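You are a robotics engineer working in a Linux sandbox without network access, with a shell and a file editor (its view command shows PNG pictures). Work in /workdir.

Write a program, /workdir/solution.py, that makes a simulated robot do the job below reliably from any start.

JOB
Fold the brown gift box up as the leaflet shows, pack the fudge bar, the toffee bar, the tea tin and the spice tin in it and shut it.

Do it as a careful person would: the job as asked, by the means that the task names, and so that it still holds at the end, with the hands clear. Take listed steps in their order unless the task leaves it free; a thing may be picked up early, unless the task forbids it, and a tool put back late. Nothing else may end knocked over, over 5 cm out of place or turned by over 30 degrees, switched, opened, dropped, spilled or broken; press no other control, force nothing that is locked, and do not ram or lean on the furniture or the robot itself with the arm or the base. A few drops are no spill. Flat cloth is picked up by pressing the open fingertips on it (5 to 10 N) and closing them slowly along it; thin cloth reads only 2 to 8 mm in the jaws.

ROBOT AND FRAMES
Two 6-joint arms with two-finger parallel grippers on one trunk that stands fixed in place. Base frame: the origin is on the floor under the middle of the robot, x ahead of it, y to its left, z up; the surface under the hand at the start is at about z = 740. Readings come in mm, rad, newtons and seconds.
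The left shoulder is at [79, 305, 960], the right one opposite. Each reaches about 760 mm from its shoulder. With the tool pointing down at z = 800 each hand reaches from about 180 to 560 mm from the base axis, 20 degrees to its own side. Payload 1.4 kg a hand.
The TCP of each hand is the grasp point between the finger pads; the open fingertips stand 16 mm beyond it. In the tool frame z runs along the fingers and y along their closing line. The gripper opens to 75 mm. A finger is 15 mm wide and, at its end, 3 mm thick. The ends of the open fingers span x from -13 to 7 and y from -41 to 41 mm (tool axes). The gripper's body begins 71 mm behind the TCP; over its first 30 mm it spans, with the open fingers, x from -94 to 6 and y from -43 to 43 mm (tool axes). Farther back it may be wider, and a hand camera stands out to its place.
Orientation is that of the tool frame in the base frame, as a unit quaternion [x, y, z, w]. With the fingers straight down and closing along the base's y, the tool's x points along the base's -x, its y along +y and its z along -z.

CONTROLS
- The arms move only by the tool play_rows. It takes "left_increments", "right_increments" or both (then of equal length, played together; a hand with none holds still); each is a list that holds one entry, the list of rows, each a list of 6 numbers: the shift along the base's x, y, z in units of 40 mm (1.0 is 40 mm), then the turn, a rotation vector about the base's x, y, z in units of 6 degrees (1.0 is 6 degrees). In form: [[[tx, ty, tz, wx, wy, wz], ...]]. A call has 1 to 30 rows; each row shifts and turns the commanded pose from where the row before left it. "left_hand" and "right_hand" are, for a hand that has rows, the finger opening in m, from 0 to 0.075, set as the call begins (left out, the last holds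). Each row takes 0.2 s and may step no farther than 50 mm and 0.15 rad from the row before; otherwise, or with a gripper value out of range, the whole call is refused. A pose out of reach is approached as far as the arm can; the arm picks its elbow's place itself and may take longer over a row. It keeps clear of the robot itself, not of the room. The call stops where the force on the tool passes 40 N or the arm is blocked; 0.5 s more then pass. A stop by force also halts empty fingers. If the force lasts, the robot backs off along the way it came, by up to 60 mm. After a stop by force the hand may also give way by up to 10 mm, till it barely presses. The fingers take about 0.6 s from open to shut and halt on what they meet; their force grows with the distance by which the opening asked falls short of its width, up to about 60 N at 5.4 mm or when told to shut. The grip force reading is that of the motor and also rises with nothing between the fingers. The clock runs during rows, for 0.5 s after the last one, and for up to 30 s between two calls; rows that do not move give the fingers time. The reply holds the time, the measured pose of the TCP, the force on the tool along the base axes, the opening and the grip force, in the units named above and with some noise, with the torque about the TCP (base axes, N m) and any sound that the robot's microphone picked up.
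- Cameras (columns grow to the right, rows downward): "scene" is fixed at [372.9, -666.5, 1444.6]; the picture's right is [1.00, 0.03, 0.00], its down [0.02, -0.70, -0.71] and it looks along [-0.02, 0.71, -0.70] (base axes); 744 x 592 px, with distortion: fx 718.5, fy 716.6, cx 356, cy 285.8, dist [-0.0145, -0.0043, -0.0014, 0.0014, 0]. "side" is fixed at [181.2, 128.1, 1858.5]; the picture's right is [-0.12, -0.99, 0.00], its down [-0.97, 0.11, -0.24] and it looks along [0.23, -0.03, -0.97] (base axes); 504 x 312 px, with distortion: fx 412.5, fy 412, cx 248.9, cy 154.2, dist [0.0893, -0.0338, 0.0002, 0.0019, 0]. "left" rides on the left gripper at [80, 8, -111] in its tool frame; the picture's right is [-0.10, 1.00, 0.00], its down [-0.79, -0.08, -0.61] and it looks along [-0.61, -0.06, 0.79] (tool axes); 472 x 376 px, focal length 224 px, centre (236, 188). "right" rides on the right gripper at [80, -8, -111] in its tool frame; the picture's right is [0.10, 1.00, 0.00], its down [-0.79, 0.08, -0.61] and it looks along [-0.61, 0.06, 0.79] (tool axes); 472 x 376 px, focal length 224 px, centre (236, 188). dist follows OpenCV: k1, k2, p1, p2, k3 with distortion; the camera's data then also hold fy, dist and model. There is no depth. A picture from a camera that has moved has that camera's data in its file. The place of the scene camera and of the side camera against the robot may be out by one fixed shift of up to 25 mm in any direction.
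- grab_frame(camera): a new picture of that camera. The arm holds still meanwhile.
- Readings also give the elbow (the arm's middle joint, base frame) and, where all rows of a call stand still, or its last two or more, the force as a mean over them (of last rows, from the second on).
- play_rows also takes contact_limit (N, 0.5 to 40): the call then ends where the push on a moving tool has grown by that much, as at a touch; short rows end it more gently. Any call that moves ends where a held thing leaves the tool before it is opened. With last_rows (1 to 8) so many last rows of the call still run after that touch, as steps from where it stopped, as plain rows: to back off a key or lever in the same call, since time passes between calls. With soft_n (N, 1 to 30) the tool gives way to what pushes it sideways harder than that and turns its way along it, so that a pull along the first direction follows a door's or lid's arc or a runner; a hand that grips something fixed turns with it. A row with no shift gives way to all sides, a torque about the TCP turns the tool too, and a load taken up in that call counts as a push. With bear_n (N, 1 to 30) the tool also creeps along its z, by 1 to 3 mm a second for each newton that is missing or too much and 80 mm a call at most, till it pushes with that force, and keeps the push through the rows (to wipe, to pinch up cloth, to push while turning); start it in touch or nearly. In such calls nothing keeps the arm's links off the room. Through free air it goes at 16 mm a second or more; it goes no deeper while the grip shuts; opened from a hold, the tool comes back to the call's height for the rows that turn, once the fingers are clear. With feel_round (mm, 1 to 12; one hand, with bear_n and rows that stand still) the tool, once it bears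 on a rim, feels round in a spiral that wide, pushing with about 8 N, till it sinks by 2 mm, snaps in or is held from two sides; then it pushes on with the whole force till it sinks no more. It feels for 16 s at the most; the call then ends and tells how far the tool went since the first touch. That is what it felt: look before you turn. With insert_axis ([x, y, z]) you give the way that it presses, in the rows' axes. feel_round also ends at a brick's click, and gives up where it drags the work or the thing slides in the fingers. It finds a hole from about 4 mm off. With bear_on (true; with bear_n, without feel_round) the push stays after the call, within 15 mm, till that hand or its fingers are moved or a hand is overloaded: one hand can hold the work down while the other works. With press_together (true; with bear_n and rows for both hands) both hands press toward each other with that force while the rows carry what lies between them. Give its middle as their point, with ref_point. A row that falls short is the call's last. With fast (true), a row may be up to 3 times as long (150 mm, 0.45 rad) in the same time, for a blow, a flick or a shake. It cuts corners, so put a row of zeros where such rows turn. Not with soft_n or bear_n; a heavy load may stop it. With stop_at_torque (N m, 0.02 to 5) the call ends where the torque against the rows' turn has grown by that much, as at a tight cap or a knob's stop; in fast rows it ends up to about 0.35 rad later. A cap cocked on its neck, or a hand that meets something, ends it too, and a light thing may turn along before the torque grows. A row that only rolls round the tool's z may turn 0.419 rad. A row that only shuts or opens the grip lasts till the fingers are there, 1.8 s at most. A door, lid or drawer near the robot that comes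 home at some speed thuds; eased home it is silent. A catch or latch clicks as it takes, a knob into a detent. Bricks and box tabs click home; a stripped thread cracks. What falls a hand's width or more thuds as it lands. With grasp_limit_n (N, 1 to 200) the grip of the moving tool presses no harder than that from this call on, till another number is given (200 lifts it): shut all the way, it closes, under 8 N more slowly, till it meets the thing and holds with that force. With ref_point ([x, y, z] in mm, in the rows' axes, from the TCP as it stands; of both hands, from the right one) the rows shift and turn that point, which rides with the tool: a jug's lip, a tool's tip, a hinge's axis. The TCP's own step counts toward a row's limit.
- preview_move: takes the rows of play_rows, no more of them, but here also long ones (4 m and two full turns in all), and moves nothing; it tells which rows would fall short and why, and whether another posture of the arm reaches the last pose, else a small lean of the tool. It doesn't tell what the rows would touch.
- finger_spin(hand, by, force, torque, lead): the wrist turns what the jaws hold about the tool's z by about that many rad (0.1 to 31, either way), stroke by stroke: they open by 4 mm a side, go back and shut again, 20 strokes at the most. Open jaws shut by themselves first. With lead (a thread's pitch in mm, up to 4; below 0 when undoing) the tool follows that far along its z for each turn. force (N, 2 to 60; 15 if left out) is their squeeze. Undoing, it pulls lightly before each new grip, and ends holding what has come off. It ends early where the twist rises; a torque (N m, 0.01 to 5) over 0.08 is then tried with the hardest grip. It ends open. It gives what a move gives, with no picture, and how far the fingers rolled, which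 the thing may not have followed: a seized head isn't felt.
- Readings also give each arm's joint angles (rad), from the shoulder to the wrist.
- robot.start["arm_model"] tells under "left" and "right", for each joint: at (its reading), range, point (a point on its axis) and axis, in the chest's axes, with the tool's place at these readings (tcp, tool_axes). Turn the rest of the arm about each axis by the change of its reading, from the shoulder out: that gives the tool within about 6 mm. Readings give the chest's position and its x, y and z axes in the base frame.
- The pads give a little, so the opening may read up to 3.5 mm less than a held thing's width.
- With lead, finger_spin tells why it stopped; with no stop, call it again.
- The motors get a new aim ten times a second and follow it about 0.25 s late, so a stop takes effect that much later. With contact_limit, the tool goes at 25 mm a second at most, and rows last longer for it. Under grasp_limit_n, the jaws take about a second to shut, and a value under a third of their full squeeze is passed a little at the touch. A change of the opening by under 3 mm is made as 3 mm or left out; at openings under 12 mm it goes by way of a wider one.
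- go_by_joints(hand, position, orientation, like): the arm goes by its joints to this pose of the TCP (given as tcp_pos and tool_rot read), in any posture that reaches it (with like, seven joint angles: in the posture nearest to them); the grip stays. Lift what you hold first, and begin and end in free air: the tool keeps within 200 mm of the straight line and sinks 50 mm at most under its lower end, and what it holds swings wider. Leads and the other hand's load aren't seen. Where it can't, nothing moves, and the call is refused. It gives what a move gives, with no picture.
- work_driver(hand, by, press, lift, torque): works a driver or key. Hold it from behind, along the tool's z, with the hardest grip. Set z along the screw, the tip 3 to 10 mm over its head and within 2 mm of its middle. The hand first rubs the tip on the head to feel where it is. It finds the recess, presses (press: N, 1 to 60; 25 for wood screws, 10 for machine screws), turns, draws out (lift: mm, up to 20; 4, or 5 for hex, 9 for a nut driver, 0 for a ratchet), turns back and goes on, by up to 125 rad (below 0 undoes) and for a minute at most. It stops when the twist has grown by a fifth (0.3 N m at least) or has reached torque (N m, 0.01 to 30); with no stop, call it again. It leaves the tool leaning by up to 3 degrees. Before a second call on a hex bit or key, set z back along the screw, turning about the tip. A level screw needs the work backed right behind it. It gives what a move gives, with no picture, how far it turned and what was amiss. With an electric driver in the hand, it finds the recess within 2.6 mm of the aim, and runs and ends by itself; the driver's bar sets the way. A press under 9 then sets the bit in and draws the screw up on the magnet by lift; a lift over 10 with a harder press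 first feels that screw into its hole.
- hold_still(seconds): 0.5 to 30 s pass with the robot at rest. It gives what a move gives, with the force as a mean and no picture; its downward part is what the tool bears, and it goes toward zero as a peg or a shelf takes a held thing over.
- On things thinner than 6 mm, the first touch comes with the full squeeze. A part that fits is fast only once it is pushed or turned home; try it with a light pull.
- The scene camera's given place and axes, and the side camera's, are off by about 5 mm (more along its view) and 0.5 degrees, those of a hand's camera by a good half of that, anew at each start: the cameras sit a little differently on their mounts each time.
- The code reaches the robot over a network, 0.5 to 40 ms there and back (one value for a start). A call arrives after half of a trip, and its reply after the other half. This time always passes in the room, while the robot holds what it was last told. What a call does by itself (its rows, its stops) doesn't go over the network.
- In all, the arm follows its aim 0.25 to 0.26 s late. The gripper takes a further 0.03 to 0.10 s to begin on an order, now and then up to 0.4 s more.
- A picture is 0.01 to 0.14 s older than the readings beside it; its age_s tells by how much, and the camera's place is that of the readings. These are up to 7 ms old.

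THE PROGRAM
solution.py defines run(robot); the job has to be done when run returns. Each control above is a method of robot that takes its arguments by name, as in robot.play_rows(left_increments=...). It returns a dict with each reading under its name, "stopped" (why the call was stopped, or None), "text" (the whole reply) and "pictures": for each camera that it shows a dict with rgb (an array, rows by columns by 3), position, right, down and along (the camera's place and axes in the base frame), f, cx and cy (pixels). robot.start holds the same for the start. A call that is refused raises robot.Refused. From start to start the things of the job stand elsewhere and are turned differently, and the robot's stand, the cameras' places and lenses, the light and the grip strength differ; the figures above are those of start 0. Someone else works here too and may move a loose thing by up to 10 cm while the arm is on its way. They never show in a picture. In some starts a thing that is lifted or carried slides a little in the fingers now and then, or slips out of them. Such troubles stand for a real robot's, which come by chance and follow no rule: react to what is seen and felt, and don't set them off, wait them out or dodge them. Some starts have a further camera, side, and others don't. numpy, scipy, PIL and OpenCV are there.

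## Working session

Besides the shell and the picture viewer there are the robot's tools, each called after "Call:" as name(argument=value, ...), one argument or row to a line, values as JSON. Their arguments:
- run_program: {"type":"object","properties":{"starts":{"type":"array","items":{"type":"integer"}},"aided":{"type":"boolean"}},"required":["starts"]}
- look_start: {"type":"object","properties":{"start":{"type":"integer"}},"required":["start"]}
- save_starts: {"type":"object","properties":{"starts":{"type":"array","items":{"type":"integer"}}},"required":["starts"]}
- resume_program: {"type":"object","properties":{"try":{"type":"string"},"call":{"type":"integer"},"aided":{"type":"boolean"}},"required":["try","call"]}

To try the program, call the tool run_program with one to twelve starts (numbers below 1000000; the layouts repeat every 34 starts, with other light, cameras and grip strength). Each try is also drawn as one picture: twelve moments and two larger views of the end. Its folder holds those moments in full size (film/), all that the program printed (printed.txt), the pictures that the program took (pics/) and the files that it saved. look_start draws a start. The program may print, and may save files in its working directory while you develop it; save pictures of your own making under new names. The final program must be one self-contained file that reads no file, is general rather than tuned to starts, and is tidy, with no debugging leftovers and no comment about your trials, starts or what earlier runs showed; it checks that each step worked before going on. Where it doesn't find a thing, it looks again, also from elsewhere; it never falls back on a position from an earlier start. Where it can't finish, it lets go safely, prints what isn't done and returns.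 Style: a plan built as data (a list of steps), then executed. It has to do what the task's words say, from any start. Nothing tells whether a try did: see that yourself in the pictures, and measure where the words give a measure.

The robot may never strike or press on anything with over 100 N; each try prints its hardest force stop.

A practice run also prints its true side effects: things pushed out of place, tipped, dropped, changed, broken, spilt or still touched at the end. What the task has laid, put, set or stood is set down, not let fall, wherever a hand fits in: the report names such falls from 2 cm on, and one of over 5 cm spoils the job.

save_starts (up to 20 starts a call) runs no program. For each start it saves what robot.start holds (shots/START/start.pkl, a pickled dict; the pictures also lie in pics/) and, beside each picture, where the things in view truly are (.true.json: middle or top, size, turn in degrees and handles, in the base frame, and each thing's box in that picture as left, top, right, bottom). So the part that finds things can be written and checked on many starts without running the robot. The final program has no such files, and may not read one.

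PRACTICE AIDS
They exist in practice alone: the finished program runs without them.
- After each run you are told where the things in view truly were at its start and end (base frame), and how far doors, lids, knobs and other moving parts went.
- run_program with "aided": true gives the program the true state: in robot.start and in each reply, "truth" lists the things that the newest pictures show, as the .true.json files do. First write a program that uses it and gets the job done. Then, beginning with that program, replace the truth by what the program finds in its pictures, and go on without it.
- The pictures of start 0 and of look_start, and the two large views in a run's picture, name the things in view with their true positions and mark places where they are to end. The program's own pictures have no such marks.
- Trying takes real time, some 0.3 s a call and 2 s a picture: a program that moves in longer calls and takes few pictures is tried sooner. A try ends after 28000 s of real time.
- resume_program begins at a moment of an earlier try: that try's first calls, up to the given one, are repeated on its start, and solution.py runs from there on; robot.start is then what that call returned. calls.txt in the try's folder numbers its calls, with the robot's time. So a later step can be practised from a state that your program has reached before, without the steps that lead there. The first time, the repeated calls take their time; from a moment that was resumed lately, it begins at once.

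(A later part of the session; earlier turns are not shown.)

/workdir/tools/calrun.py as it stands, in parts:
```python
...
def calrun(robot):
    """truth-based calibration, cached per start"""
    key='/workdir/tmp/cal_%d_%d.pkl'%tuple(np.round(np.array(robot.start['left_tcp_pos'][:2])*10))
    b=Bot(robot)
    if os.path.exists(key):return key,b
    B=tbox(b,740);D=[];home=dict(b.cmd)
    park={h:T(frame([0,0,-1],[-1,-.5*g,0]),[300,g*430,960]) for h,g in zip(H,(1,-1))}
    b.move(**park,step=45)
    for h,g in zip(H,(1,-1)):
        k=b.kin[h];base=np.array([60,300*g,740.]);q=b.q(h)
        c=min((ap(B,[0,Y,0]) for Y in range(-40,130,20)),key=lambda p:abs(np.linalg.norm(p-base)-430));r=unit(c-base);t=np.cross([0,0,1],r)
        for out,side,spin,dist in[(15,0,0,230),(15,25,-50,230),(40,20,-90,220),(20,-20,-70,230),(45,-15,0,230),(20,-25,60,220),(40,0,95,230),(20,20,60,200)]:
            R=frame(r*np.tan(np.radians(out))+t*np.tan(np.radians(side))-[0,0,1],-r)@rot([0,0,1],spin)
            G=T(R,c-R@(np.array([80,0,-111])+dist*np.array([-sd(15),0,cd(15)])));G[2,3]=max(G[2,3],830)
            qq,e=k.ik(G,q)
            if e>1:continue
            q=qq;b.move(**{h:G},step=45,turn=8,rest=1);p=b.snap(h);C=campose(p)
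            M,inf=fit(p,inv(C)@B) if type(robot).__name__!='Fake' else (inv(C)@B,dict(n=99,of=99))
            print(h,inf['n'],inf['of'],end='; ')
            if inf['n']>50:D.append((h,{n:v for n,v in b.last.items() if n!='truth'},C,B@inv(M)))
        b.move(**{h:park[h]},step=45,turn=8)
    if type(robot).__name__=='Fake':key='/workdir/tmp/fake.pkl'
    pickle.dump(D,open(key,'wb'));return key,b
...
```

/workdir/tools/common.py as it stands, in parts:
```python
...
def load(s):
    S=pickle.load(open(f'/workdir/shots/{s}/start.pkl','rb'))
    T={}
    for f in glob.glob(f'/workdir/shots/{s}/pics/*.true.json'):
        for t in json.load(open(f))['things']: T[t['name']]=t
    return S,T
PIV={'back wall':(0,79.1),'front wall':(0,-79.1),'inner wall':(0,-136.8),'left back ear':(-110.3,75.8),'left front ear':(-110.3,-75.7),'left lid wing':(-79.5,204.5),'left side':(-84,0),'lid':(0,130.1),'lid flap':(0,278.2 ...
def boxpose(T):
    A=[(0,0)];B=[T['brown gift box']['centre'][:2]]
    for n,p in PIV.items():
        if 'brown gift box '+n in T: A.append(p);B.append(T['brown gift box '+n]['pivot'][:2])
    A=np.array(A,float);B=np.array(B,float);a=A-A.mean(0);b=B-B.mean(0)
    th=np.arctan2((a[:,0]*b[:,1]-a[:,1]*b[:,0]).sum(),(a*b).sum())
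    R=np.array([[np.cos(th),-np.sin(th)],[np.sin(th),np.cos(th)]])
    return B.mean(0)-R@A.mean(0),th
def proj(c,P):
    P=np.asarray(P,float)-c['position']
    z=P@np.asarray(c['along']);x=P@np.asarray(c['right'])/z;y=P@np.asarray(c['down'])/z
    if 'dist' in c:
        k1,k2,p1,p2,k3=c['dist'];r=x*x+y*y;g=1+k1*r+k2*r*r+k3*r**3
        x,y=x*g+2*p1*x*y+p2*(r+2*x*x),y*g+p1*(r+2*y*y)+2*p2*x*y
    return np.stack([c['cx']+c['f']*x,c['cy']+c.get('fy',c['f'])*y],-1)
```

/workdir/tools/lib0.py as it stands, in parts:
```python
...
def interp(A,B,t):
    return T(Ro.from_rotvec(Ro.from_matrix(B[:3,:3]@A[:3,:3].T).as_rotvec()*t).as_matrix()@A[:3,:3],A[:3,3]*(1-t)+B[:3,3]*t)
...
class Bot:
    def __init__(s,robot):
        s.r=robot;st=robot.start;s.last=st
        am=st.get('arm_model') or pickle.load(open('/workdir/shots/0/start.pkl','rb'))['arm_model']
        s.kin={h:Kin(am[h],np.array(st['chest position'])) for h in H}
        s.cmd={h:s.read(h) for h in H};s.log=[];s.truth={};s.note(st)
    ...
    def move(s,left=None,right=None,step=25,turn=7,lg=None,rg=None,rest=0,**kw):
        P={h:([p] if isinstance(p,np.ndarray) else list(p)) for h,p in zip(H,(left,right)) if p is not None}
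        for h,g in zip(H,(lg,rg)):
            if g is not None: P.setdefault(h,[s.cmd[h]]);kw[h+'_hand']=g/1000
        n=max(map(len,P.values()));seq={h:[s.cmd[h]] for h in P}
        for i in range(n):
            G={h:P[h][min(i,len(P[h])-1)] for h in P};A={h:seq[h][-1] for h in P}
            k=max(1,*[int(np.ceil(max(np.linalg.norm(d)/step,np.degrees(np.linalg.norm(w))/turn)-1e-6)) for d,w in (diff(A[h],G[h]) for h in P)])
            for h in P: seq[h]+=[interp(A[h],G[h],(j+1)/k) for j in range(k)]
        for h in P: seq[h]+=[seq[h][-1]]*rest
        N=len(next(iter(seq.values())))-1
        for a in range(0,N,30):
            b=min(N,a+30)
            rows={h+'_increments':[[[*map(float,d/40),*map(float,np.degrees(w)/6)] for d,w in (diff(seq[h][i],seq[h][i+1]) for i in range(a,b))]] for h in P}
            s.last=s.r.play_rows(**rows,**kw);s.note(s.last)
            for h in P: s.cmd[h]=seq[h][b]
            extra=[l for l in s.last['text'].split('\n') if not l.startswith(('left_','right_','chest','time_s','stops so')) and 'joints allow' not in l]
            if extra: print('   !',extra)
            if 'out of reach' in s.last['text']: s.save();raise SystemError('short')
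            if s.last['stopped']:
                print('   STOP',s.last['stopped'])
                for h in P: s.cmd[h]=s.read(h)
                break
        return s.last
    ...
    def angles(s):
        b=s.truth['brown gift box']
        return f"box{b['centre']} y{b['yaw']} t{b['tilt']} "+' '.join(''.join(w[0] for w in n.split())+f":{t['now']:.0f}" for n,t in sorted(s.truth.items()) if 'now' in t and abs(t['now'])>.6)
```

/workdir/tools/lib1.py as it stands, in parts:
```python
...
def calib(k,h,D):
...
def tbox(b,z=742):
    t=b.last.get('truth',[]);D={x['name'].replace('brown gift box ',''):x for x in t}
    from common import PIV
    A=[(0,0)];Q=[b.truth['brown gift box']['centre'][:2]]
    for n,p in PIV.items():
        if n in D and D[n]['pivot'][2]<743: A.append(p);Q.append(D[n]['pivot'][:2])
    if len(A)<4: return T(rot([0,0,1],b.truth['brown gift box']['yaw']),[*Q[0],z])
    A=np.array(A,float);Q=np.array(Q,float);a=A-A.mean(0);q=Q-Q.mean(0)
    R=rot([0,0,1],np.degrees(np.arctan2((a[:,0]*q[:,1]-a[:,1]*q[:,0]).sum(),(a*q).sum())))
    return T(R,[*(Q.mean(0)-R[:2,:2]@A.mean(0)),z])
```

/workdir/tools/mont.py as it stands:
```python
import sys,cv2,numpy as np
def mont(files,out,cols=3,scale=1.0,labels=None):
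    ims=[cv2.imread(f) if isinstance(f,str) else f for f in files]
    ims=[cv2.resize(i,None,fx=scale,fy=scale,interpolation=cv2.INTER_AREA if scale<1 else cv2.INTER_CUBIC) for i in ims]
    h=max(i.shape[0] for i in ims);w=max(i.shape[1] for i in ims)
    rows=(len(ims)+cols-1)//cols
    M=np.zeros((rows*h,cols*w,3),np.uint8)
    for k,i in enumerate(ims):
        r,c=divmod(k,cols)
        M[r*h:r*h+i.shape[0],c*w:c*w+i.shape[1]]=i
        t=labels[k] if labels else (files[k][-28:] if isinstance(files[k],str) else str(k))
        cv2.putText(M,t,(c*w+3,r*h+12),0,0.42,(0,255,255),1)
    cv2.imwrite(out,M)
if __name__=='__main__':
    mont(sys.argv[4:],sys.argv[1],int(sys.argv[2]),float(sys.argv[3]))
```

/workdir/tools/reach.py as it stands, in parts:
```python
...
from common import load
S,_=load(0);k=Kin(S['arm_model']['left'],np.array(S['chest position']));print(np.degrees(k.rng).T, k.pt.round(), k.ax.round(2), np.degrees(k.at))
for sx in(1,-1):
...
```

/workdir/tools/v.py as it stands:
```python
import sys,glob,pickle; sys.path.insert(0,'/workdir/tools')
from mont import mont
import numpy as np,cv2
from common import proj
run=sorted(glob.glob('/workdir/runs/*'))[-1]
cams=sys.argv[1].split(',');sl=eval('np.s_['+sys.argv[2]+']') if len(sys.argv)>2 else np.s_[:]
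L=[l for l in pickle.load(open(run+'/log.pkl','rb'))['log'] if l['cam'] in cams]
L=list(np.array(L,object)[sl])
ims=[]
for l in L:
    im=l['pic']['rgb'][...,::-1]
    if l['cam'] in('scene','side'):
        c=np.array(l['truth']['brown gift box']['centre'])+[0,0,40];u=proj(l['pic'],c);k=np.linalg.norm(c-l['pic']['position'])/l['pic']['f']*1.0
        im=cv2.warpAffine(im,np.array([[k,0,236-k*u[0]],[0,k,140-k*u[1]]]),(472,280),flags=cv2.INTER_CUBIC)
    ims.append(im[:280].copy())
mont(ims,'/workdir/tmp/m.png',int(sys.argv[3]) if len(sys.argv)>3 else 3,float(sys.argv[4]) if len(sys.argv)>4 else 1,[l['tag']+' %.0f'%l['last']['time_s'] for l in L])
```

```bash
cd /workdir
python tools/v.py scene -2: 2 1.3; python - <<'E'
import sys;sys.path.insert(0,'/workdir/tools')
from common import *
from mont import mont
ims=[]
for s in range(34):
    S,T=load(s);c=S['pictures']['side']
    y,x=np.meshgrid(np.arange(800,-800,-6.),np.arange(850,50,-6.));u=proj(c,np.stack([x,y,x*0+740],-1)).astype(np.float32)
    im=cv2.remap(c['rgb'][...,::-1],u[...,0],u[...,1],1).copy()
    sg=1 if np.cos(boxpose(T)[1])>0 else -1
    f=lambda x,y:(int((800-y)/6),int((850-x)/6))
    cv2.rectangle(im,f(250,-287*sg),f(520,220*sg),(255,255,0),1);ims.append(im)
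mont(ims,'/workdir/tmp/m2.png',6,1,[str(i) for i in range(34)])
E
```

```text
(no output)
```

View /workdir/tmp/m.png

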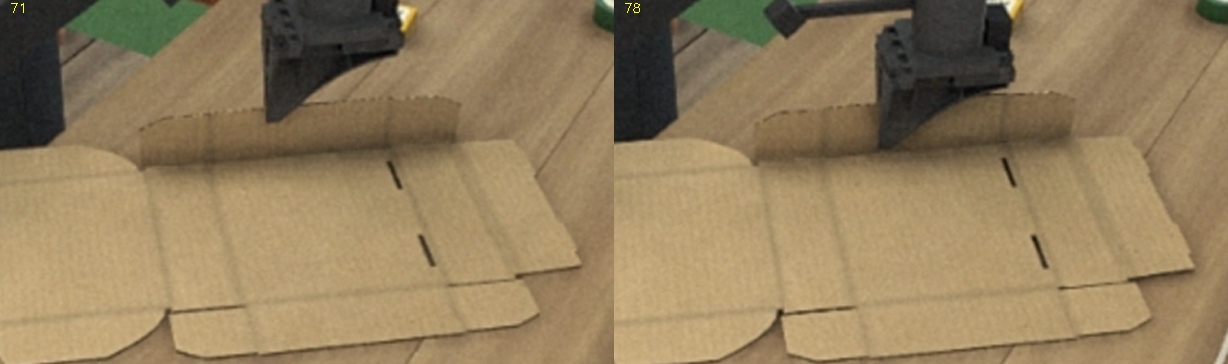

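View /workdir/tmp/m2.png

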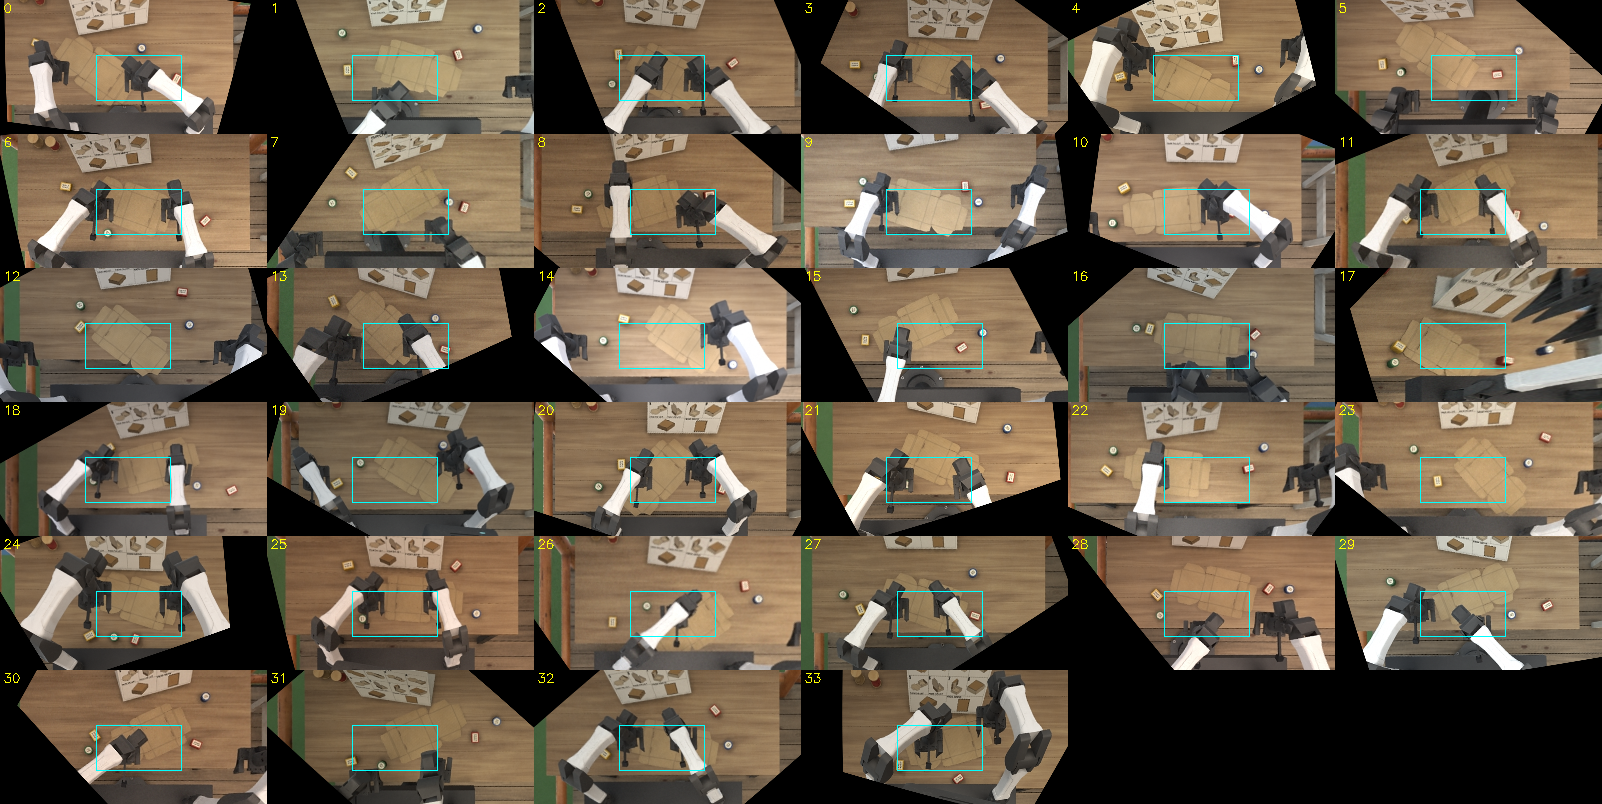

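```bash
mkdir -p /workdir/src && cd /workdir && cat > src/a_base.py <<'E'
"""Folds the gift box, packs the four sweets into it and shuts it. Lengths are in mm, angles in degrees."""
from collections import namedtuple
from itertools import product

import cv2
import numpy as np
from scipy.ndimage import map_coordinates
from scipy.optimize import least_squares
from scipy.spatial.transform import Rotation

TABLE = 740.0
CARD = 2.7
UP = np.array([0.0, 0.0, 1.0])


class Trouble(Exception):
    """A step did not go as planned."""


# ---------------------------------------------------------------- geometry

def sin(angle):
    return np.sin(np.radians(angle))


def cos(angle):
    return np.cos(np.radians(angle))


def norm(vector):
    return np.linalg.norm(vector, axis=-1)


def unit(vector):
    vector = np.asarray(vector, float)
    return vector / (norm(vector)[..., None] + 1e-12)


def heading(vector):
    return np.degrees(np.arctan2(vector[1], vector[0]))


def turn(axis, angle):
    return Rotation.from_rotvec(unit(axis) * np.radians(angle)).as_matrix()


def frame(rotation=np.eye(3), origin=(0, 0, 0)):
    matrix = np.eye(4)
    matrix[:3, :3], matrix[:3, 3] = rotation, origin
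    return matrix


def on_table(x, y, yaw):
    return frame(turn(UP, yaw), (x, y, TABLE))


def twist(values):
    return frame(Rotation.from_rotvec(np.radians(values[3:])).as_matrix(), values[:3])


def inverse(matrix):
    return frame(matrix[:3, :3].T, -matrix[:3, :3].T @ matrix[:3, 3])


def place(matrix, points):
    return np.asarray(points, float) @ matrix[:3, :3].T + matrix[:3, 3]


def gap(first, second):
    """The shift and the rotation vector (rad) that lead from one pose to another."""
    return second[:3, 3] - first[:3, 3], Rotation.from_matrix(second[:3, :3] @ first[:3, :3].T).as_rotvec()


def between(first, second, share):
    shift, spin = gap(first, second)
    return frame(Rotation.from_rotvec(spin * share).as_matrix() @ first[:3, :3], first[:3, 3] + shift * share)


# ---------------------------------------------------------------- arms

TIP = np.array([-1.0, 0.0, 16.0])
JOINTS = [0, 1, 3, 4, 5, 6]
STIFFNESS = np.array([80.0, 85.0, 85.0, 15.0, 11.0, 11.0]) * 1000      # N mm / rad
FRICTION_LAG = np.radians([0.25, 0.75, 0.55, 0.5, 0.5, 0.4])
SAG = np.radians([0, 0.06, 0.09, 0.6, 0.4, 0]) / 1000                   # rad / N mm
LINK_WEIGHTS = 9.81 * np.array([1.2, 1.0, 0.45, 0.4, 0.7])

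Way = namedtuple('Way', 'pose wrench', defaults=[np.zeros(6)])


def way(site, point, tilt=0, lean=0, shift=0, force=(0, 0, 0), force_shift=0):
    """A pose of the fingertips, and the force they are to give, in a site's axes.

    The jaws close along the site's x and the camera stands toward its y. A tilt points the fingers toward x,
    a lean brings the wrist toward y. The middle of the jaws lies by shift beside the point, the force by force_shift.
    """
    axes = site[:3, :3]
    z = axes @ (cos(lean) * sin(tilt), -sin(lean), -cos(lean) * cos(tilt))
    x = axes @ (sin(lean) * sin(tilt), cos(lean), -sin(lean) * cos(tilt))
    across = axes @ (cos(tilt), 0, sin(tilt))
    rotation = np.stack([x, np.cross(z, x), z], 1)
    push = axes @ np.asarray(force, float)
    lever = rotation @ TIP + across * (force_shift - shift)
    return Way(frame(rotation, place(site, point) + across * shift - rotation @ TIP), np.r_[push, np.cross(lever, push)])


class Arm:
    """One soft arm: its kinematics, the error of its readings, and the commands that give a pose and a force."""

    def __init__(self, name, start):
        model, chest = start['arm_model'][name], np.array(start['chest position'])
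        self.name, self.side = name, 1 if name == 'left' else -1
        self.zero = np.array(model['at'])[JOINTS]
        self.limits = np.array(model['range'])[JOINTS].T
        self.points = np.array(model['point'])[JOINTS] + chest
        self.axes = unit(np.array(model['axis'])[JOINTS])
        self.tool = frame(Rotation.from_matrix(np.array(model['tool_axes']).T).as_matrix(), model['tcp'] + chest)
        self.base = np.array([*self.points[0, :2], TABLE])
        self.offsets, self.shift, self.bias = np.zeros(6), np.zeros(3), np.zeros(6)
        self.mount = np.eye(4)
        self.take(start)
        self.restart()

    def chain(self, joints):
        matrix, axes, points = np.eye(4), [], []
        turns = Rotation.from_rotvec(self.axes * (joints - self.zero)[:, None]).as_matrix()
        for axis, point, rotation in zip(self.axes, self.points, turns):
            axes.append(matrix[:3, :3] @ axis)
            points.append(place(matrix, point))
            matrix = matrix @ frame(rotation, point - rotation @ point)
        return matrix @ self.tool, np.array(axes), np.array(points)

    def jacobian(self, joints):
        pose, axes, points = self.chain(joints)
        return pose, np.vstack([np.cross(axes, pose[:3, 3] - points).T, axes.T])

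    def solve(self, pose, joints=None):
        """The joint angles that give a pose, or None."""
        if joints is None:
            joints = np.array([-np.radians(heading(pose[:3, 3] - self.base)), 0.6, 1.4, 0.8, 1.57, 0.0])
        weights = np.array([1, 1, 1, 200, 200, 200.0])
        for _ in range(30):
            reached, jacobian = self.jacobian(joints)
            error = np.concatenate(gap(reached, pose)) * weights
            if norm(error) < 0.02:
                break
            jacobian = jacobian * weights[:, None]
            step = np.linalg.solve(jacobian.T @ jacobian + 20 * np.eye(6), jacobian.T @ error)
            joints = np.clip(joints + step * min(1, 0.4 / abs(step).max()), *self.limits)
        return joints if norm(error) < 0.5 else None

    def flex(self, joints):
        """How far the links stand off their motors."""
        pose, axes, points = self.chain(joints)
        centres = np.array([*(points[1:4] + points[2:5]) / 2, points[5], place(pose, (-35, 0, -85))])
        levers = [LINK_WEIGHTS[max(j - 1, 0):] @ (centres[max(j - 1, 0):] - points[j]) for j in range(6)]
        return self.offsets - SAG * np.cross(axes, levers)[:, 2]

    def true_pose(self, joints):
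        return frame(origin=self.shift) @ self.chain(joints + self.flex(joints))[0]

    def take(self, reply):
        self.read = frame(Rotation.from_quat(reply[self.name + '_tool_rot']).as_matrix(), reply[self.name + '_tcp_pos'])
        joints = np.array(reply[self.name + '_joint angles'])[JOINTS]
        exact = self.solve(self.read, joints)
        self.joints = joints if exact is None else exact
        self.width = reply[self.name + '_width']
        self.pose = self.true_pose(self.joints)

    def restart(self):
        """Plans on from where the arm stands."""
        self.pose = self.true_pose(self.joints)
        self.goal, self.command, self.aim, self.sense = Way(self.pose), self.read, self.joints, np.zeros(6)

    def trim(self):
        """In free air: makes up for what the arm falls short of its aim."""
        self.bias = np.clip(self.bias + self.aim - self.joints, -0.05, 0.05)

    def tip(self, site):
        return place(inverse(site) @ self.pose, TIP)

    def posture(self, goal, near=None):
        """The motor angles at a goal and how far beyond them they have to be sent; None if it is out of reach."""
        links = self.solve(frame(origin=-self.shift) @ goal.pose, near)
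        if links is None:
            return None
        return links - self.flex(links), self.jacobian(links)[1].T @ goal.wrench / STIFFNESS

    def room(self, joints):
        """The least margin of a posture: degrees to a joint limit, or half the mm to the robot's chest."""
        body = [(x, y, z) for x in (-94, 6) for y in (-43, 43) for z in (-62, -95)]
        balls = np.array([(*p, 0) for p in body] + [(-44, 0, -130, 32), (-44, 0, -190, 35), (80, 8 * self.side, -111, 25)])
        x, _, z = place(self.chain(joints)[0], balls[:, :3]).T
        chest = np.hypot(np.maximum(x - 150, 0), np.maximum(abs(z - 822) - 30, 0)) - balls[:, 3] - 15
        return min(np.degrees(np.minimum(joints - self.limits[0], self.limits[1] - joints)).min(), chest.min() / 2)

    def margin(self, goals):
        """The least margin along some goals; below zero if one is out of reach."""
        least, near = np.inf, None
        for goal in goals:
            posture = self.posture(goal, near)
            if posture is None:
                return -100
            near = posture[0]
            least = min(least, self.room(near), self.room(near + posture[1]))
        return least

    def advance(self, goal):
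        """The row that takes the arm on to a goal close by."""
        posture = self.posture(goal, self.aim)
        if posture is None:
            raise Trouble(f'the {self.name} hand cannot reach')
        joints, load = posture
        self.sense = np.clip(self.sense + (joints - self.aim) / np.radians(0.15), -1, 1)
        sent = np.clip(joints + load + self.sense * FRICTION_LAG + self.bias, self.limits[0] + 0.02, self.limits[1] - 0.02)
        command = self.chain(sent)[0]
        shift, spin = gap(self.command, command)
        self.goal, self.command, self.aim = goal, command, joints
        return np.r_[shift / 40, np.degrees(spin) / 6]


class Hands:
    """Plays paths on the robot."""

    def __init__(self, robot):
        self.robot, self.reply = robot, robot.start
        self.arms = [Arm(name, robot.start) for name in ('left', 'right')]

    def take(self, reply):
        self.reply = reply
        for arm in self.arms:
            arm.take(reply)

    def move(self, arm, goals=(), grip=None, step=20, swing=5, rest=0, **options):
        """Goes through the goals in straight lines, by at most step mm and swing degrees a row."""
        before, rows = (arm.goal, arm.command, arm.aim, arm.sense), []
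        try:
            for goal in [goals] if isinstance(goals, Way) else goals:
                last = arm.goal
                shift, spin = gap(last.pose, goal.pose)
                change = goal.wrench - last.wrench
                count = int(np.ceil(max(norm(shift) / step, np.degrees(norm(spin)) / swing, norm(change[:3]) / 9, 0.1) - 0.02))
                for share in np.arange(1, count + 1) / count:
                    row = arm.advance(Way(between(last.pose, goal.pose, share), last.wrench + change * share))
                    parts = int(max(norm(row[:3]) / 1.22, norm(row[3:]) / 1.4)) + 1
                    rows += [(row / parts).tolist()] * parts
        except Trouble:
            arm.goal, arm.command, arm.aim, arm.sense = before
            raise
        rows += [[0.0] * 6] * max(rest, not rows)
        if grip is not None:
            options[arm.name + '_hand'] = grip / 1000
        for first in range(0, len(rows), 30):
            self.take(self.robot.play_rows(**{arm.name + '_increments': [rows[first:first + 30]]}, **options))
            if self.reply['stopped'] or 'out of reach' in self.reply['text']:
                self.recover(arm)
                raise Trouble(f'the {arm.name} hand was held up')

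    def recover(self, arm):
        """Makes the robot's commanded pose known again after a move that fell short."""
        here = arm.read
        try:
            self.take(self.robot.go_by_joints(hand=arm.name, position=here[:3, 3].tolist(),
                                              orientation=Rotation.from_matrix(here[:3, :3]).as_quat().tolist()))
        except self.robot.Refused:
            pass
        arm.restart()
        arm.command = here

    def travel(self, arm, goal, height=100, grip=None):
        """Rises to a height over the table, swings over by the joints and comes down to a goal in free air."""
        ends = []
        for pose, near in ((arm.goal.pose, arm.aim), (goal.pose, None)):
            rise = max(0, TABLE + height - place(pose, TIP)[2])
            inward = unit((arm.base - pose[:3, 3]) * (1, 1, 0))
            postures = (arm.posture(Way(frame(origin=UP * rise + inward * back) @ pose), near) for back in range(0, 200, 15))
            ends.append(next((p[0] for p in postures if p and p[0][3] < arm.limits[1, 3] - 0.05), None))
        if any(end is None for end in ends):
            raise Trouble(f'the {arm.name} hand cannot reach')
        count = int(abs(ends[1] - ends[0]).max() / 0.35) + 2
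        path = [Way(arm.true_pose(joints)) for joints in np.linspace(*ends, count)]
        self.move(arm, [*path, goal], grip=grip, step=38, swing=7.5)
E
cat > src/d_fold.py <<'E'


# ---------------------------------------------------------------- folding

def spring_back(angle):
    """The angle that a crease keeps after it has been folded so far."""
    return 0.585 * (angle - 12)


class Folding:
    """The hand work on the card. The work's axes: x away from the robot, y from the front wall toward the lid."""

    def site(self, origin, out, along):
        """Axes on the table at a place of the blank."""
        axes = np.array([[*out, 0], [*along, 0], UP]).T
        return self.box @ np.diag([self.mirror, 1.0, 1, 1]) @ frame(axes, (*origin, 0))

    def stand(self, x):
        """The pose in which the blank lies across in front of the robot, with the middle of its floor at x."""
        return on_table(x, -self.mirror * 100, 90 - 90 * self.mirror)

    def park(self, arm, height=100):
        self.hands.travel(arm, way(on_table(330, arm.side * 320, 90 - 70 * arm.side), (0, 0, 190), lean=20), height, grip=75)

    def pry(self, arm, crease, width, rolls):
        """Raises the edge of a flat panel: one fingertip pins the card, the other bites the edge and rolls up."""
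        move, foot = self.hands.move, width - 70

        def stance(roll, opening=75, press=0, share=0.0, height=CARD):
            return way(crease, (foot, 0, height), roll, 0, opening / 2, (0, 0, -press), opening * share)

        move(arm, stance(-2.5), step=4)
        for first, (roll, bite) in zip((-2.5, *[0] * len(rolls)), rolls):
            share = 0.12 if first else 0.02
            move(arm, stance(first, 75, 24, share))
            move(arm, stance(first, 71, 24, share), grip=0, grasp_limit_n=bite, rest=2)
            for angle in range(8, roll + 1, 8):
                if arm.width > width:
                    move(arm, stance(angle, arm.width - 2, 24), swing=2.7)
            move(arm, stance(np.degrees(np.arcsin(crease[:3, 0] @ arm.goal.pose[:3, 2])), 75, 24), grip=75)
        move(arm, stance(0, 75, 0), swing=6)

    def pinch(self, arm, crease, width, lean):
        """Shuts the jaws on a raised panel, which stands it up between them; tells how far up they hold it."""
        low = 4 + 7 * sin(lean)
        self.hands.move(arm, [way(crease, (width - 30, 0, 12)), way(crease, (width / 2, 0, low + 5), lean=lean)], swing=6)
        arm.trim()
        self.hands.move(arm, way(crease, (width / 2, 0, low), lean=lean))
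        self.hands.move(arm, [way(crease, (u * width, 0, low + z), lean=lean) for u, z in ((.5, 0), (.5, 0), (.4, 2), (.2, 6), (0, 12))],
                        grip=0, grasp_limit_n=200, rest=1)
        self.hands.move(arm, way(crease, (0, 0, arm.tip(crease)[2]), lean=lean, force=(0, 0, -4)))
        if not 1 < arm.width < 5:
            raise Trouble('the panel is not between the fingers')
        return arm.tip(crease)[2]

    def fold_panel(self, hand, panel, origin, out, width, angle, lean, folded_at, left_at):
        """Folds a flat panel so far over that it stays about upright, and slides the blank to where it is needed next."""
        arm, along = self.arm(hand), (0, -1 if hand == 'front' else 1) if out[0] else (-1, 0)
        self.hands.travel(arm, way(self.site(origin, out, along), (width - 32, 0, 45)), grip=75)
        self.track(arm)
        crease = self.site(origin, out, along)
        self.hands.move(arm, way(crease, (width - 32, 0, 15)), step=12)
        arm.trim()
        self.pry(arm, crease, width, [(16, 12), (24, 10)])
        self.track(arm, panel)
        reach = self.pinch(arm, self.site(origin, out, along), width, lean)

        def bent(by, press=4):
            return way(self.site(origin, out, along), (reach * cos(by), 0, reach * sin(by) + (press == 0) * 2), by - 90, lean,
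                       force=(0, 0, -press))

        self.box = self.stand(folded_at)
        self.hands.move(arm, bent(90, 0), step=15, swing=4)
        self.hands.move(arm, [bent(by) for by in np.linspace(90, angle, 6)], swing=6, rest=1)
        path = [bent(by) for by in np.linspace(angle, 90, 4)]
        self.box = self.stand(left_at)
        self.hands.move(arm, [*path, bent(90, 0)], swing=7, step=15)
        self.hands.move(arm, grip=40, rest=2)
        self.angles[panel] = spring_back(angle)

    def hold_down(self, hand, y):
        """Pins the card to the table with shut fingers that lean away from the other hand."""
        arm = self.arm(hand)
        site = self.site((0, y), (0, 1 if hand == 'front' else -1), (-1, 0))
        self.hands.travel(arm, way(site, (0, 0, 25), 35), grip=0)
        arm.trim()
        self.hands.move(arm, [way(site, (0, 0, 4), 35), way(site, (0, 0, 4), 35, force=(0, 0, -14))], step=6)

    def let_up(self, hand):
        arm = self.arm(hand)
        self.hands.move(arm, [Way(arm.goal.pose), Way(frame(origin=UP * 20) @ arm.goal.pose)])

    def fold_ear(self, hand, side, end):
        """Sweeps an ear round its crease, well past square."""
        arm, lean = self.arm(hand), 38
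        out = 84 + 22 * cos(self.angles[('near side', 'far side')[side > 0]])
        hinge = self.site((side * out, end * 75.8), (-side, 0), (0, end))

        def sweep(angle, push=0.0):
            normal = np.array([cos(angle), -sin(angle), 0])
            return way(hinge, 38 * np.array([sin(angle), cos(angle), 0]) - normal * (5, 7, 0) + UP * 23, lean=lean, force=normal * push)

        self.hands.travel(arm, sweep(-25), height=80, grip=0)
        arm.trim()
        self.hands.move(arm, [sweep(angle, angle / 90) for angle in range(0, 141, 20)], step=14, rest=1)
        self.hands.move(arm, [sweep(angle) for angle in range(120, 39, -20)], step=14)

    def raise_front(self):
        arm, where = self.arm('front'), ((0, -136.8), (0, -1), (-1, 0))
        self.hands.travel(arm, way(self.site(*where), (16, 0, 45)), grip=75)
        self.track(arm)
        self.hands.move(arm, way(self.site(*where), (16, 0, 15)), step=12)
        arm.trim()
        self.pry(arm, self.site(*where), 48, [(16, 10), (32, 8)])
        self.track(arm, 'inner wall')
        reach = self.pinch(arm, self.site((0, -132), *where[1:]), 52, 0)
        self.track(arm)
        self.hold_down('lid', 50)
        crease = self.site((0, -79.1), *where[1:])
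        path = [way(crease, (52 * cos(a) - reach * sin(a / 3), 0, 52 * sin(a) + reach * cos(a / 3)), a / 3,
                    force=(-a / 45 * sin(a), 0, 0)) for a in range(0, 91, 15)]
        self.hands.move(arm, path, step=8, rest=1)
        self.hands.move(arm, path[:2:-1], step=14)
        self.hands.move(arm, grip=60, rest=2)

    def roll_front(self):
        arm, crease = self.arm('front'), self.site((0, -79.1), (0, -1), (-1, 0))

        def fork(u, z, tilt, force=(0, 0, 0)):
            return way(crease, (u, 0, z), tilt, shift=21, force=force)

        def over(angle):
            tilt, push = np.interp(angle, (150, 225), (-45, 0)), np.interp(angle, (150, 225), (2, 5))
            return fork(-5 + 34 * cos(angle), 57 + 34 * sin(angle), tilt, (-push * sin(angle), 0, push * cos(angle)))

        self.hands.travel(arm, fork(70, 72, -45), height=130, grip=42)
        arm.trim()
        self.hands.move(arm, fork(0, 78, -45, (-2, 0, 0)), step=12)
        for angle in range(150, 226, 15):
            self.hands.move(arm, over(angle), step=6, swing=4)
        self.hands.move(arm, way(crease, (-4, 0, 22)), grip=0, grasp_limit_n=30, step=5, rest=3)
        self.hands.move(arm, grip=40, rest=2)
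E
cat > src/e_job.py <<'E'


class Job(Folding):
    def __init__(self, robot):
        self.robot, self.hands = robot, Hands(robot)
        self.angles = {}

    def arm(self, hand):
        return self.hands.arms[(hand == 'lid') != (self.mirror > 0)]
E
cat > tools/build.sh <<'E'
cat /workdir/src/*.py > /workdir/core.py
E
cat > tools/dev.py <<'E'
"""development harness round core.py"""
import sys,os,pickle;sys.path[:0]=['/workdir/tools','/workdir']
import numpy as np,core,lib1
from core import *
from common import PIV
DRY=sys.argv[0].endswith('dry.py')
def caller():
    f=sys._getframe();o=[]
    while f:
        if f.f_code.co_filename.endswith(('core.py','solution.py')) and f.f_code.co_name not in('move','run','execute'):o.append(f.f_code.co_name[:9]+(':%d'%f.f_lineno if not o else ''))
        f=f.f_back
    return '<'.join(o[:2])
class Spy:
    def __init__(s,robot):
        s.r=robot;s.start=dict(robot.start);s.Refused=robot.Refused;s.truth={};s.log=[];s.n=0;s.note(robot.start);s.last=robot.start;s.job=None;s.prev={};s.tr=open('trace.txt','w',buffering=1)
        s.start.setdefault('arm_model',pickle.load(open('/workdir/shots/0/start.pkl','rb'))['arm_model'])
    def note(s,r):
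        for t in r.get('truth',[]): s.truth[t['name'].replace('brown gift box ','')]=t
    def state(s):
        if 'brown gift box' not in s.truth:return ''
        b=s.truth['brown gift box'];D={'B':(*map(int,b['centre']),int(b['yaw']),b['tilt'])}
        D.update({''.join(w[0] for w in n.split()):round(t['now']) for n,t in sorted(s.truth.items()) if 'now' in t})
        ch={k:v for k,v in D.items() if np.abs(np.subtract(v,s.prev.get(k,0))).max()>1.5};s.prev.update(ch)
        return ' '.join(f'{k}:{v}'.replace(' ','') for k,v in ch.items())
    def play_rows(s,**k):
        r=s.r.play_rows(**k);s.n+=1;s.note(r);s.last=r;h='left' if 'left_increments' in k else 'right'
        a=[x for x in s.job.hands.arms if x.name==h][0];a.take(r);e=place(a.pose,TIP)-place(a.goal.pose,TIP)
        extra=[l[:150] for l in r['text'].split('\n') if not l.startswith(('left_','right_','chest','time_s','stops so')) and 'joints allow' not in l]
        f=lambda v:','.join('%d'%round(x) for x in v)
        print(f"{s.n} t{r['time_s']:.0f} {caller()} {h[0]} e{f(e)} F{f(r[h+'_contact_force'])} w{r[h+'_width']:.0f}",s.state(),*extra,file=s.tr)
        return r
    def grab_frame(s,camera):
        r=s.r.grab_frame(camera=camera);s.n+=1;s.note(r)
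        s.log.append(dict(tag='%d'%s.n,cam=camera,pic=r['pictures'][camera],last={k:v for k,v in s.last.items() if k not in('pictures','truth')},truth=dict(s.truth)));s.seen=r.get('truth',[]);return r
    def go_by_joints(s,**k):s.n+=1;s.last=s.r.go_by_joints(**k);return s.last
    def hold_still(s,**k):s.n+=1;s.last=s.r.hold_still(**k);s.note(s.last);return s.last
    def save(s):pickle.dump(dict(log=s.log),open('log.pkl','wb'))
    def box(s):
        class B:last=dict(truth=s.seen);truth=s.truth
        return lib1.tbox(B,740)
def checkpoint(job,tag):
    spy=job.robot;d={k:v for k,v in job.__dict__.items() if k not in('robot','hands')}
    pickle.dump((d,job.hands.arms,spy.n,spy.truth),open(f'ck_{tag}.pkl','wb'));print('== checkpoint',tag,'call',spy.n,file=spy.tr)
def restore(job,path):
    d,job.hands.arms,job.robot.n,job.robot.truth=pickle.load(open(path,'rb'));job.__dict__.update(d)
    if DRY:
        for a in job.hands.arms:job.robot.r.set(a.name,a.command,a.aim)
class Aided(Job):
    def __init__(s,robot):
        spy=Spy(robot);super().__init__(spy);spy.job=s
    def cal(s):
        key='/workdir/tmp/cal_%d_%d.pkl'%tuple(np.round(np.array(s.robot.start['left_tcp_pos'][:2])*10))
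        if os.path.exists(key):
          D=pickle.load(open(key,'rb'))
          for a in s.hands.arms:
            x=lib1.calib(lib1.Kin(s.robot.start['arm_model'][a.name],np.array(s.robot.start['chest position'])),a.name,[o for o in D if o[0]==a.name])
            a.offsets=np.radians(x[:6]);a.shift=x[12:15];a.restart()
        else: assert DRY
        s.robot.grab_frame('side');s.box=s.robot.box();s.mirror=1 if s.box[1,1]>0 else -1
    def track(s,arm,*panels):
        if DRY:return
        for c in(arm.name,'side','scene'):s.robot.grab_frame(c)
        s.box=s.robot.box()
E
cat > tools/dry.py <<'E'
"""dry run of solution.py with a kinematic fake robot: python dry.py start ; prints margins under thresholds"""
import sys,os;sys.path[:0]=['/workdir/tools','/workdir']
from lib1 import *
from common import load
import dev
class Fake:
    class Refused(Exception):pass
    def __init__(s,n):
        s.start,Tr=load(n);s.start['truth']=list(Tr.values());s.st={k:v for k,v in s.start.items() if k!='pictures'};s.st['text']='time_s';s.st['stopped']=None
        s.k={h:Kin(s.start['arm_model'][h],np.array(s.start['chest position'])) for h in H};s.W={}
        s.c={h:T(Ro.from_quat(s.st[h+'_tool_rot']).as_matrix(),s.st[h+'_tcp_pos']) for h in H}
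    def q(s,h):return np.array(s.st[h+'_joint angles'])[Kin.IDX]
    def set(s,h,c,q):
        s.c[h]=c;s.st[h+'_joint angles']=list(np.insert(q,2,0));s.st[h+'_tcp_pos']=list(c[:3,3]);s.st[h+'_tool_rot']=list(Ro.from_matrix(c[:3,:3]).as_quat())
    def warn(s,kind,v,lim,*a):
        k=(dev.caller(),kind)
        if v<lim and v<s.W.get(k,(1e9,))[0]:s.W[k]=(round(float(v)),*a)
    def play_rows(s,**kw):
        s.st=dict(s.st);h,o=H if 'left_increments' in kw else H[::-1];q=s.q(h);rows=kw[h+'_increments'][0]
        if h+'_hand' in kw:
            g=kw.get('grasp_limit_n');s.st[h+'_width']=kw[h+'_hand']*1000 or (0 if g is None else 66 if g<13 else 2.2 if g==200 else 9 if g>=30 else 46)
        tr={n:cKDTree(v) for n,v in parts(s.k[o],s.q(o),o,s.st[o+'_width']).items()}
        for i,r in enumerate(rows):
            assert np.linalg.norm(r[:3])<1.25 and np.linalg.norm(r[3:])<1.43
            s.c[h]=T(Ro.from_rotvec(np.radians(r[3:])*6).as_matrix()@s.c[h][:3,:3],s.c[h][:3,3]+np.array(r[:3])*40);q,e=s.k[h].ik(s.c[h],q)
            m=np.degrees(np.minimum(q-s.k[h].rng[:,0],s.k[h].rng[:,1]-q));s.warn('joint',m.min()-e,4,h,'J%d'%(m.argmin()+1))
            if i%2 and i<len(rows)-1:continue
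            pp=parts(s.k[h],q,h,s.st[h+'_width'])
            d=min((tr[n].query(v,distance_upper_bound=80)[0].min()-22*((m=='cam')+(n=='cam')),m,n) for m,v in pp.items() for n in tr);s.warn('arms',d[0],35,h,*d[1:])
            for n,v in pp.items():s.warn('chest',np.hypot(np.maximum(v[:,0]-150,0),np.maximum(abs(v[:,2]-822)-30,0)).min()-25*(n=='cam'),28,h,n)
        s.set(h,s.c[h],q);s.st['time_s']+=.2*len(rows)+.5
        return s.st
    def hold_still(s,seconds):return s.st
    def grab_frame(s,camera):return dict(pictures=s.start['pictures'],truth=s.start['truth'])
if __name__=='__main__':
    os.chdir('/workdir/tmp');import solution;F=Fake(int(sys.argv[1]))
    try:solution.run(F)
    finally:
        for k,v in F.W.items():print('WARN',*k,*v)
        print('time',round(F.st['time_s']))
E
cat > solution.py <<'E'
import sys; sys.path.insert(0,'/workdir/tools')
from dev import *
def run(robot):
    j=Aided(robot)
    try:
        j.cal()
        for a in j.hands.arms:j.park(a)
        j.fold_panel('lid','near side',(-84,20),(-1,0),51.4,148,25,345,370);j.park(j.arm('lid'));checkpoint(j,'a')
        j.fold_panel('front','far side',(84,-20),(1,0),51.4,150,0,370,390);checkpoint(j,'b')
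        j.hold_down('lid',150)
        for s in(1,-1):j.fold_ear('front',s,-1)
        j.hold_down('front',-160);j.let_up('lid')
        for s in(1,-1):j.fold_ear('lid',s,1)
        j.park(j.arm('lid'));j.let_up('front');checkpoint(j,'c')
        j.raise_front();checkpoint(j,'d');j.roll_front();j.let_up('lid');j.park(j.arm('front'));j.track(j.arm('front'));checkpoint(j,'e')
    finally:j.robot.save()
E
sh tools/build.sh; python tools/dry.py 32 2>&1 | tail -20
```

```text
time 32
Traceback (most recent call last):
  File "/workdir/tools/dry.py", line 37, in <module>
    try:solution.run(F)
        ~~~~~~~~~~~~^^^
  File "/workdir/solution.py", line 8, in run
    j.fold_panel('lid','near side',(-84,20),(-1,0),51.4,148,25,345,370);j.park(j.arm('lid'));checkpoint(j,'a')
    ~~~~~~~~~~~~^^^^^^^^^^^^^^^^^^^^^^^^^^^^^^^^^^^^^^^^^^^^^^^^^^^^^^^
  File "/workdir/core.py", line 356, in fold_panel
    self.hands.move(arm, [bent(by) for by in np.linspace(90, angle, 6)], swing=6, rest=1)
    ~~~~~~~~~~~~~~~^^^^^^^^^^^^^^^^^^^^^^^^^^^^^^^^^^^^^^^^^^^^^^^^^^^^^^^^^^^^^^^^^^^^^^
  File "/workdir/core.py", line 244, in move
    row = arm.advance(Way(between(last.pose, goal.pose, share), last.wrench + change * share))
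  File "/workdir/core.py", line 212, in advance
    raise Trouble(f'the {self.name} hand cannot reach')
core.Trouble: the right hand cannot reach
```

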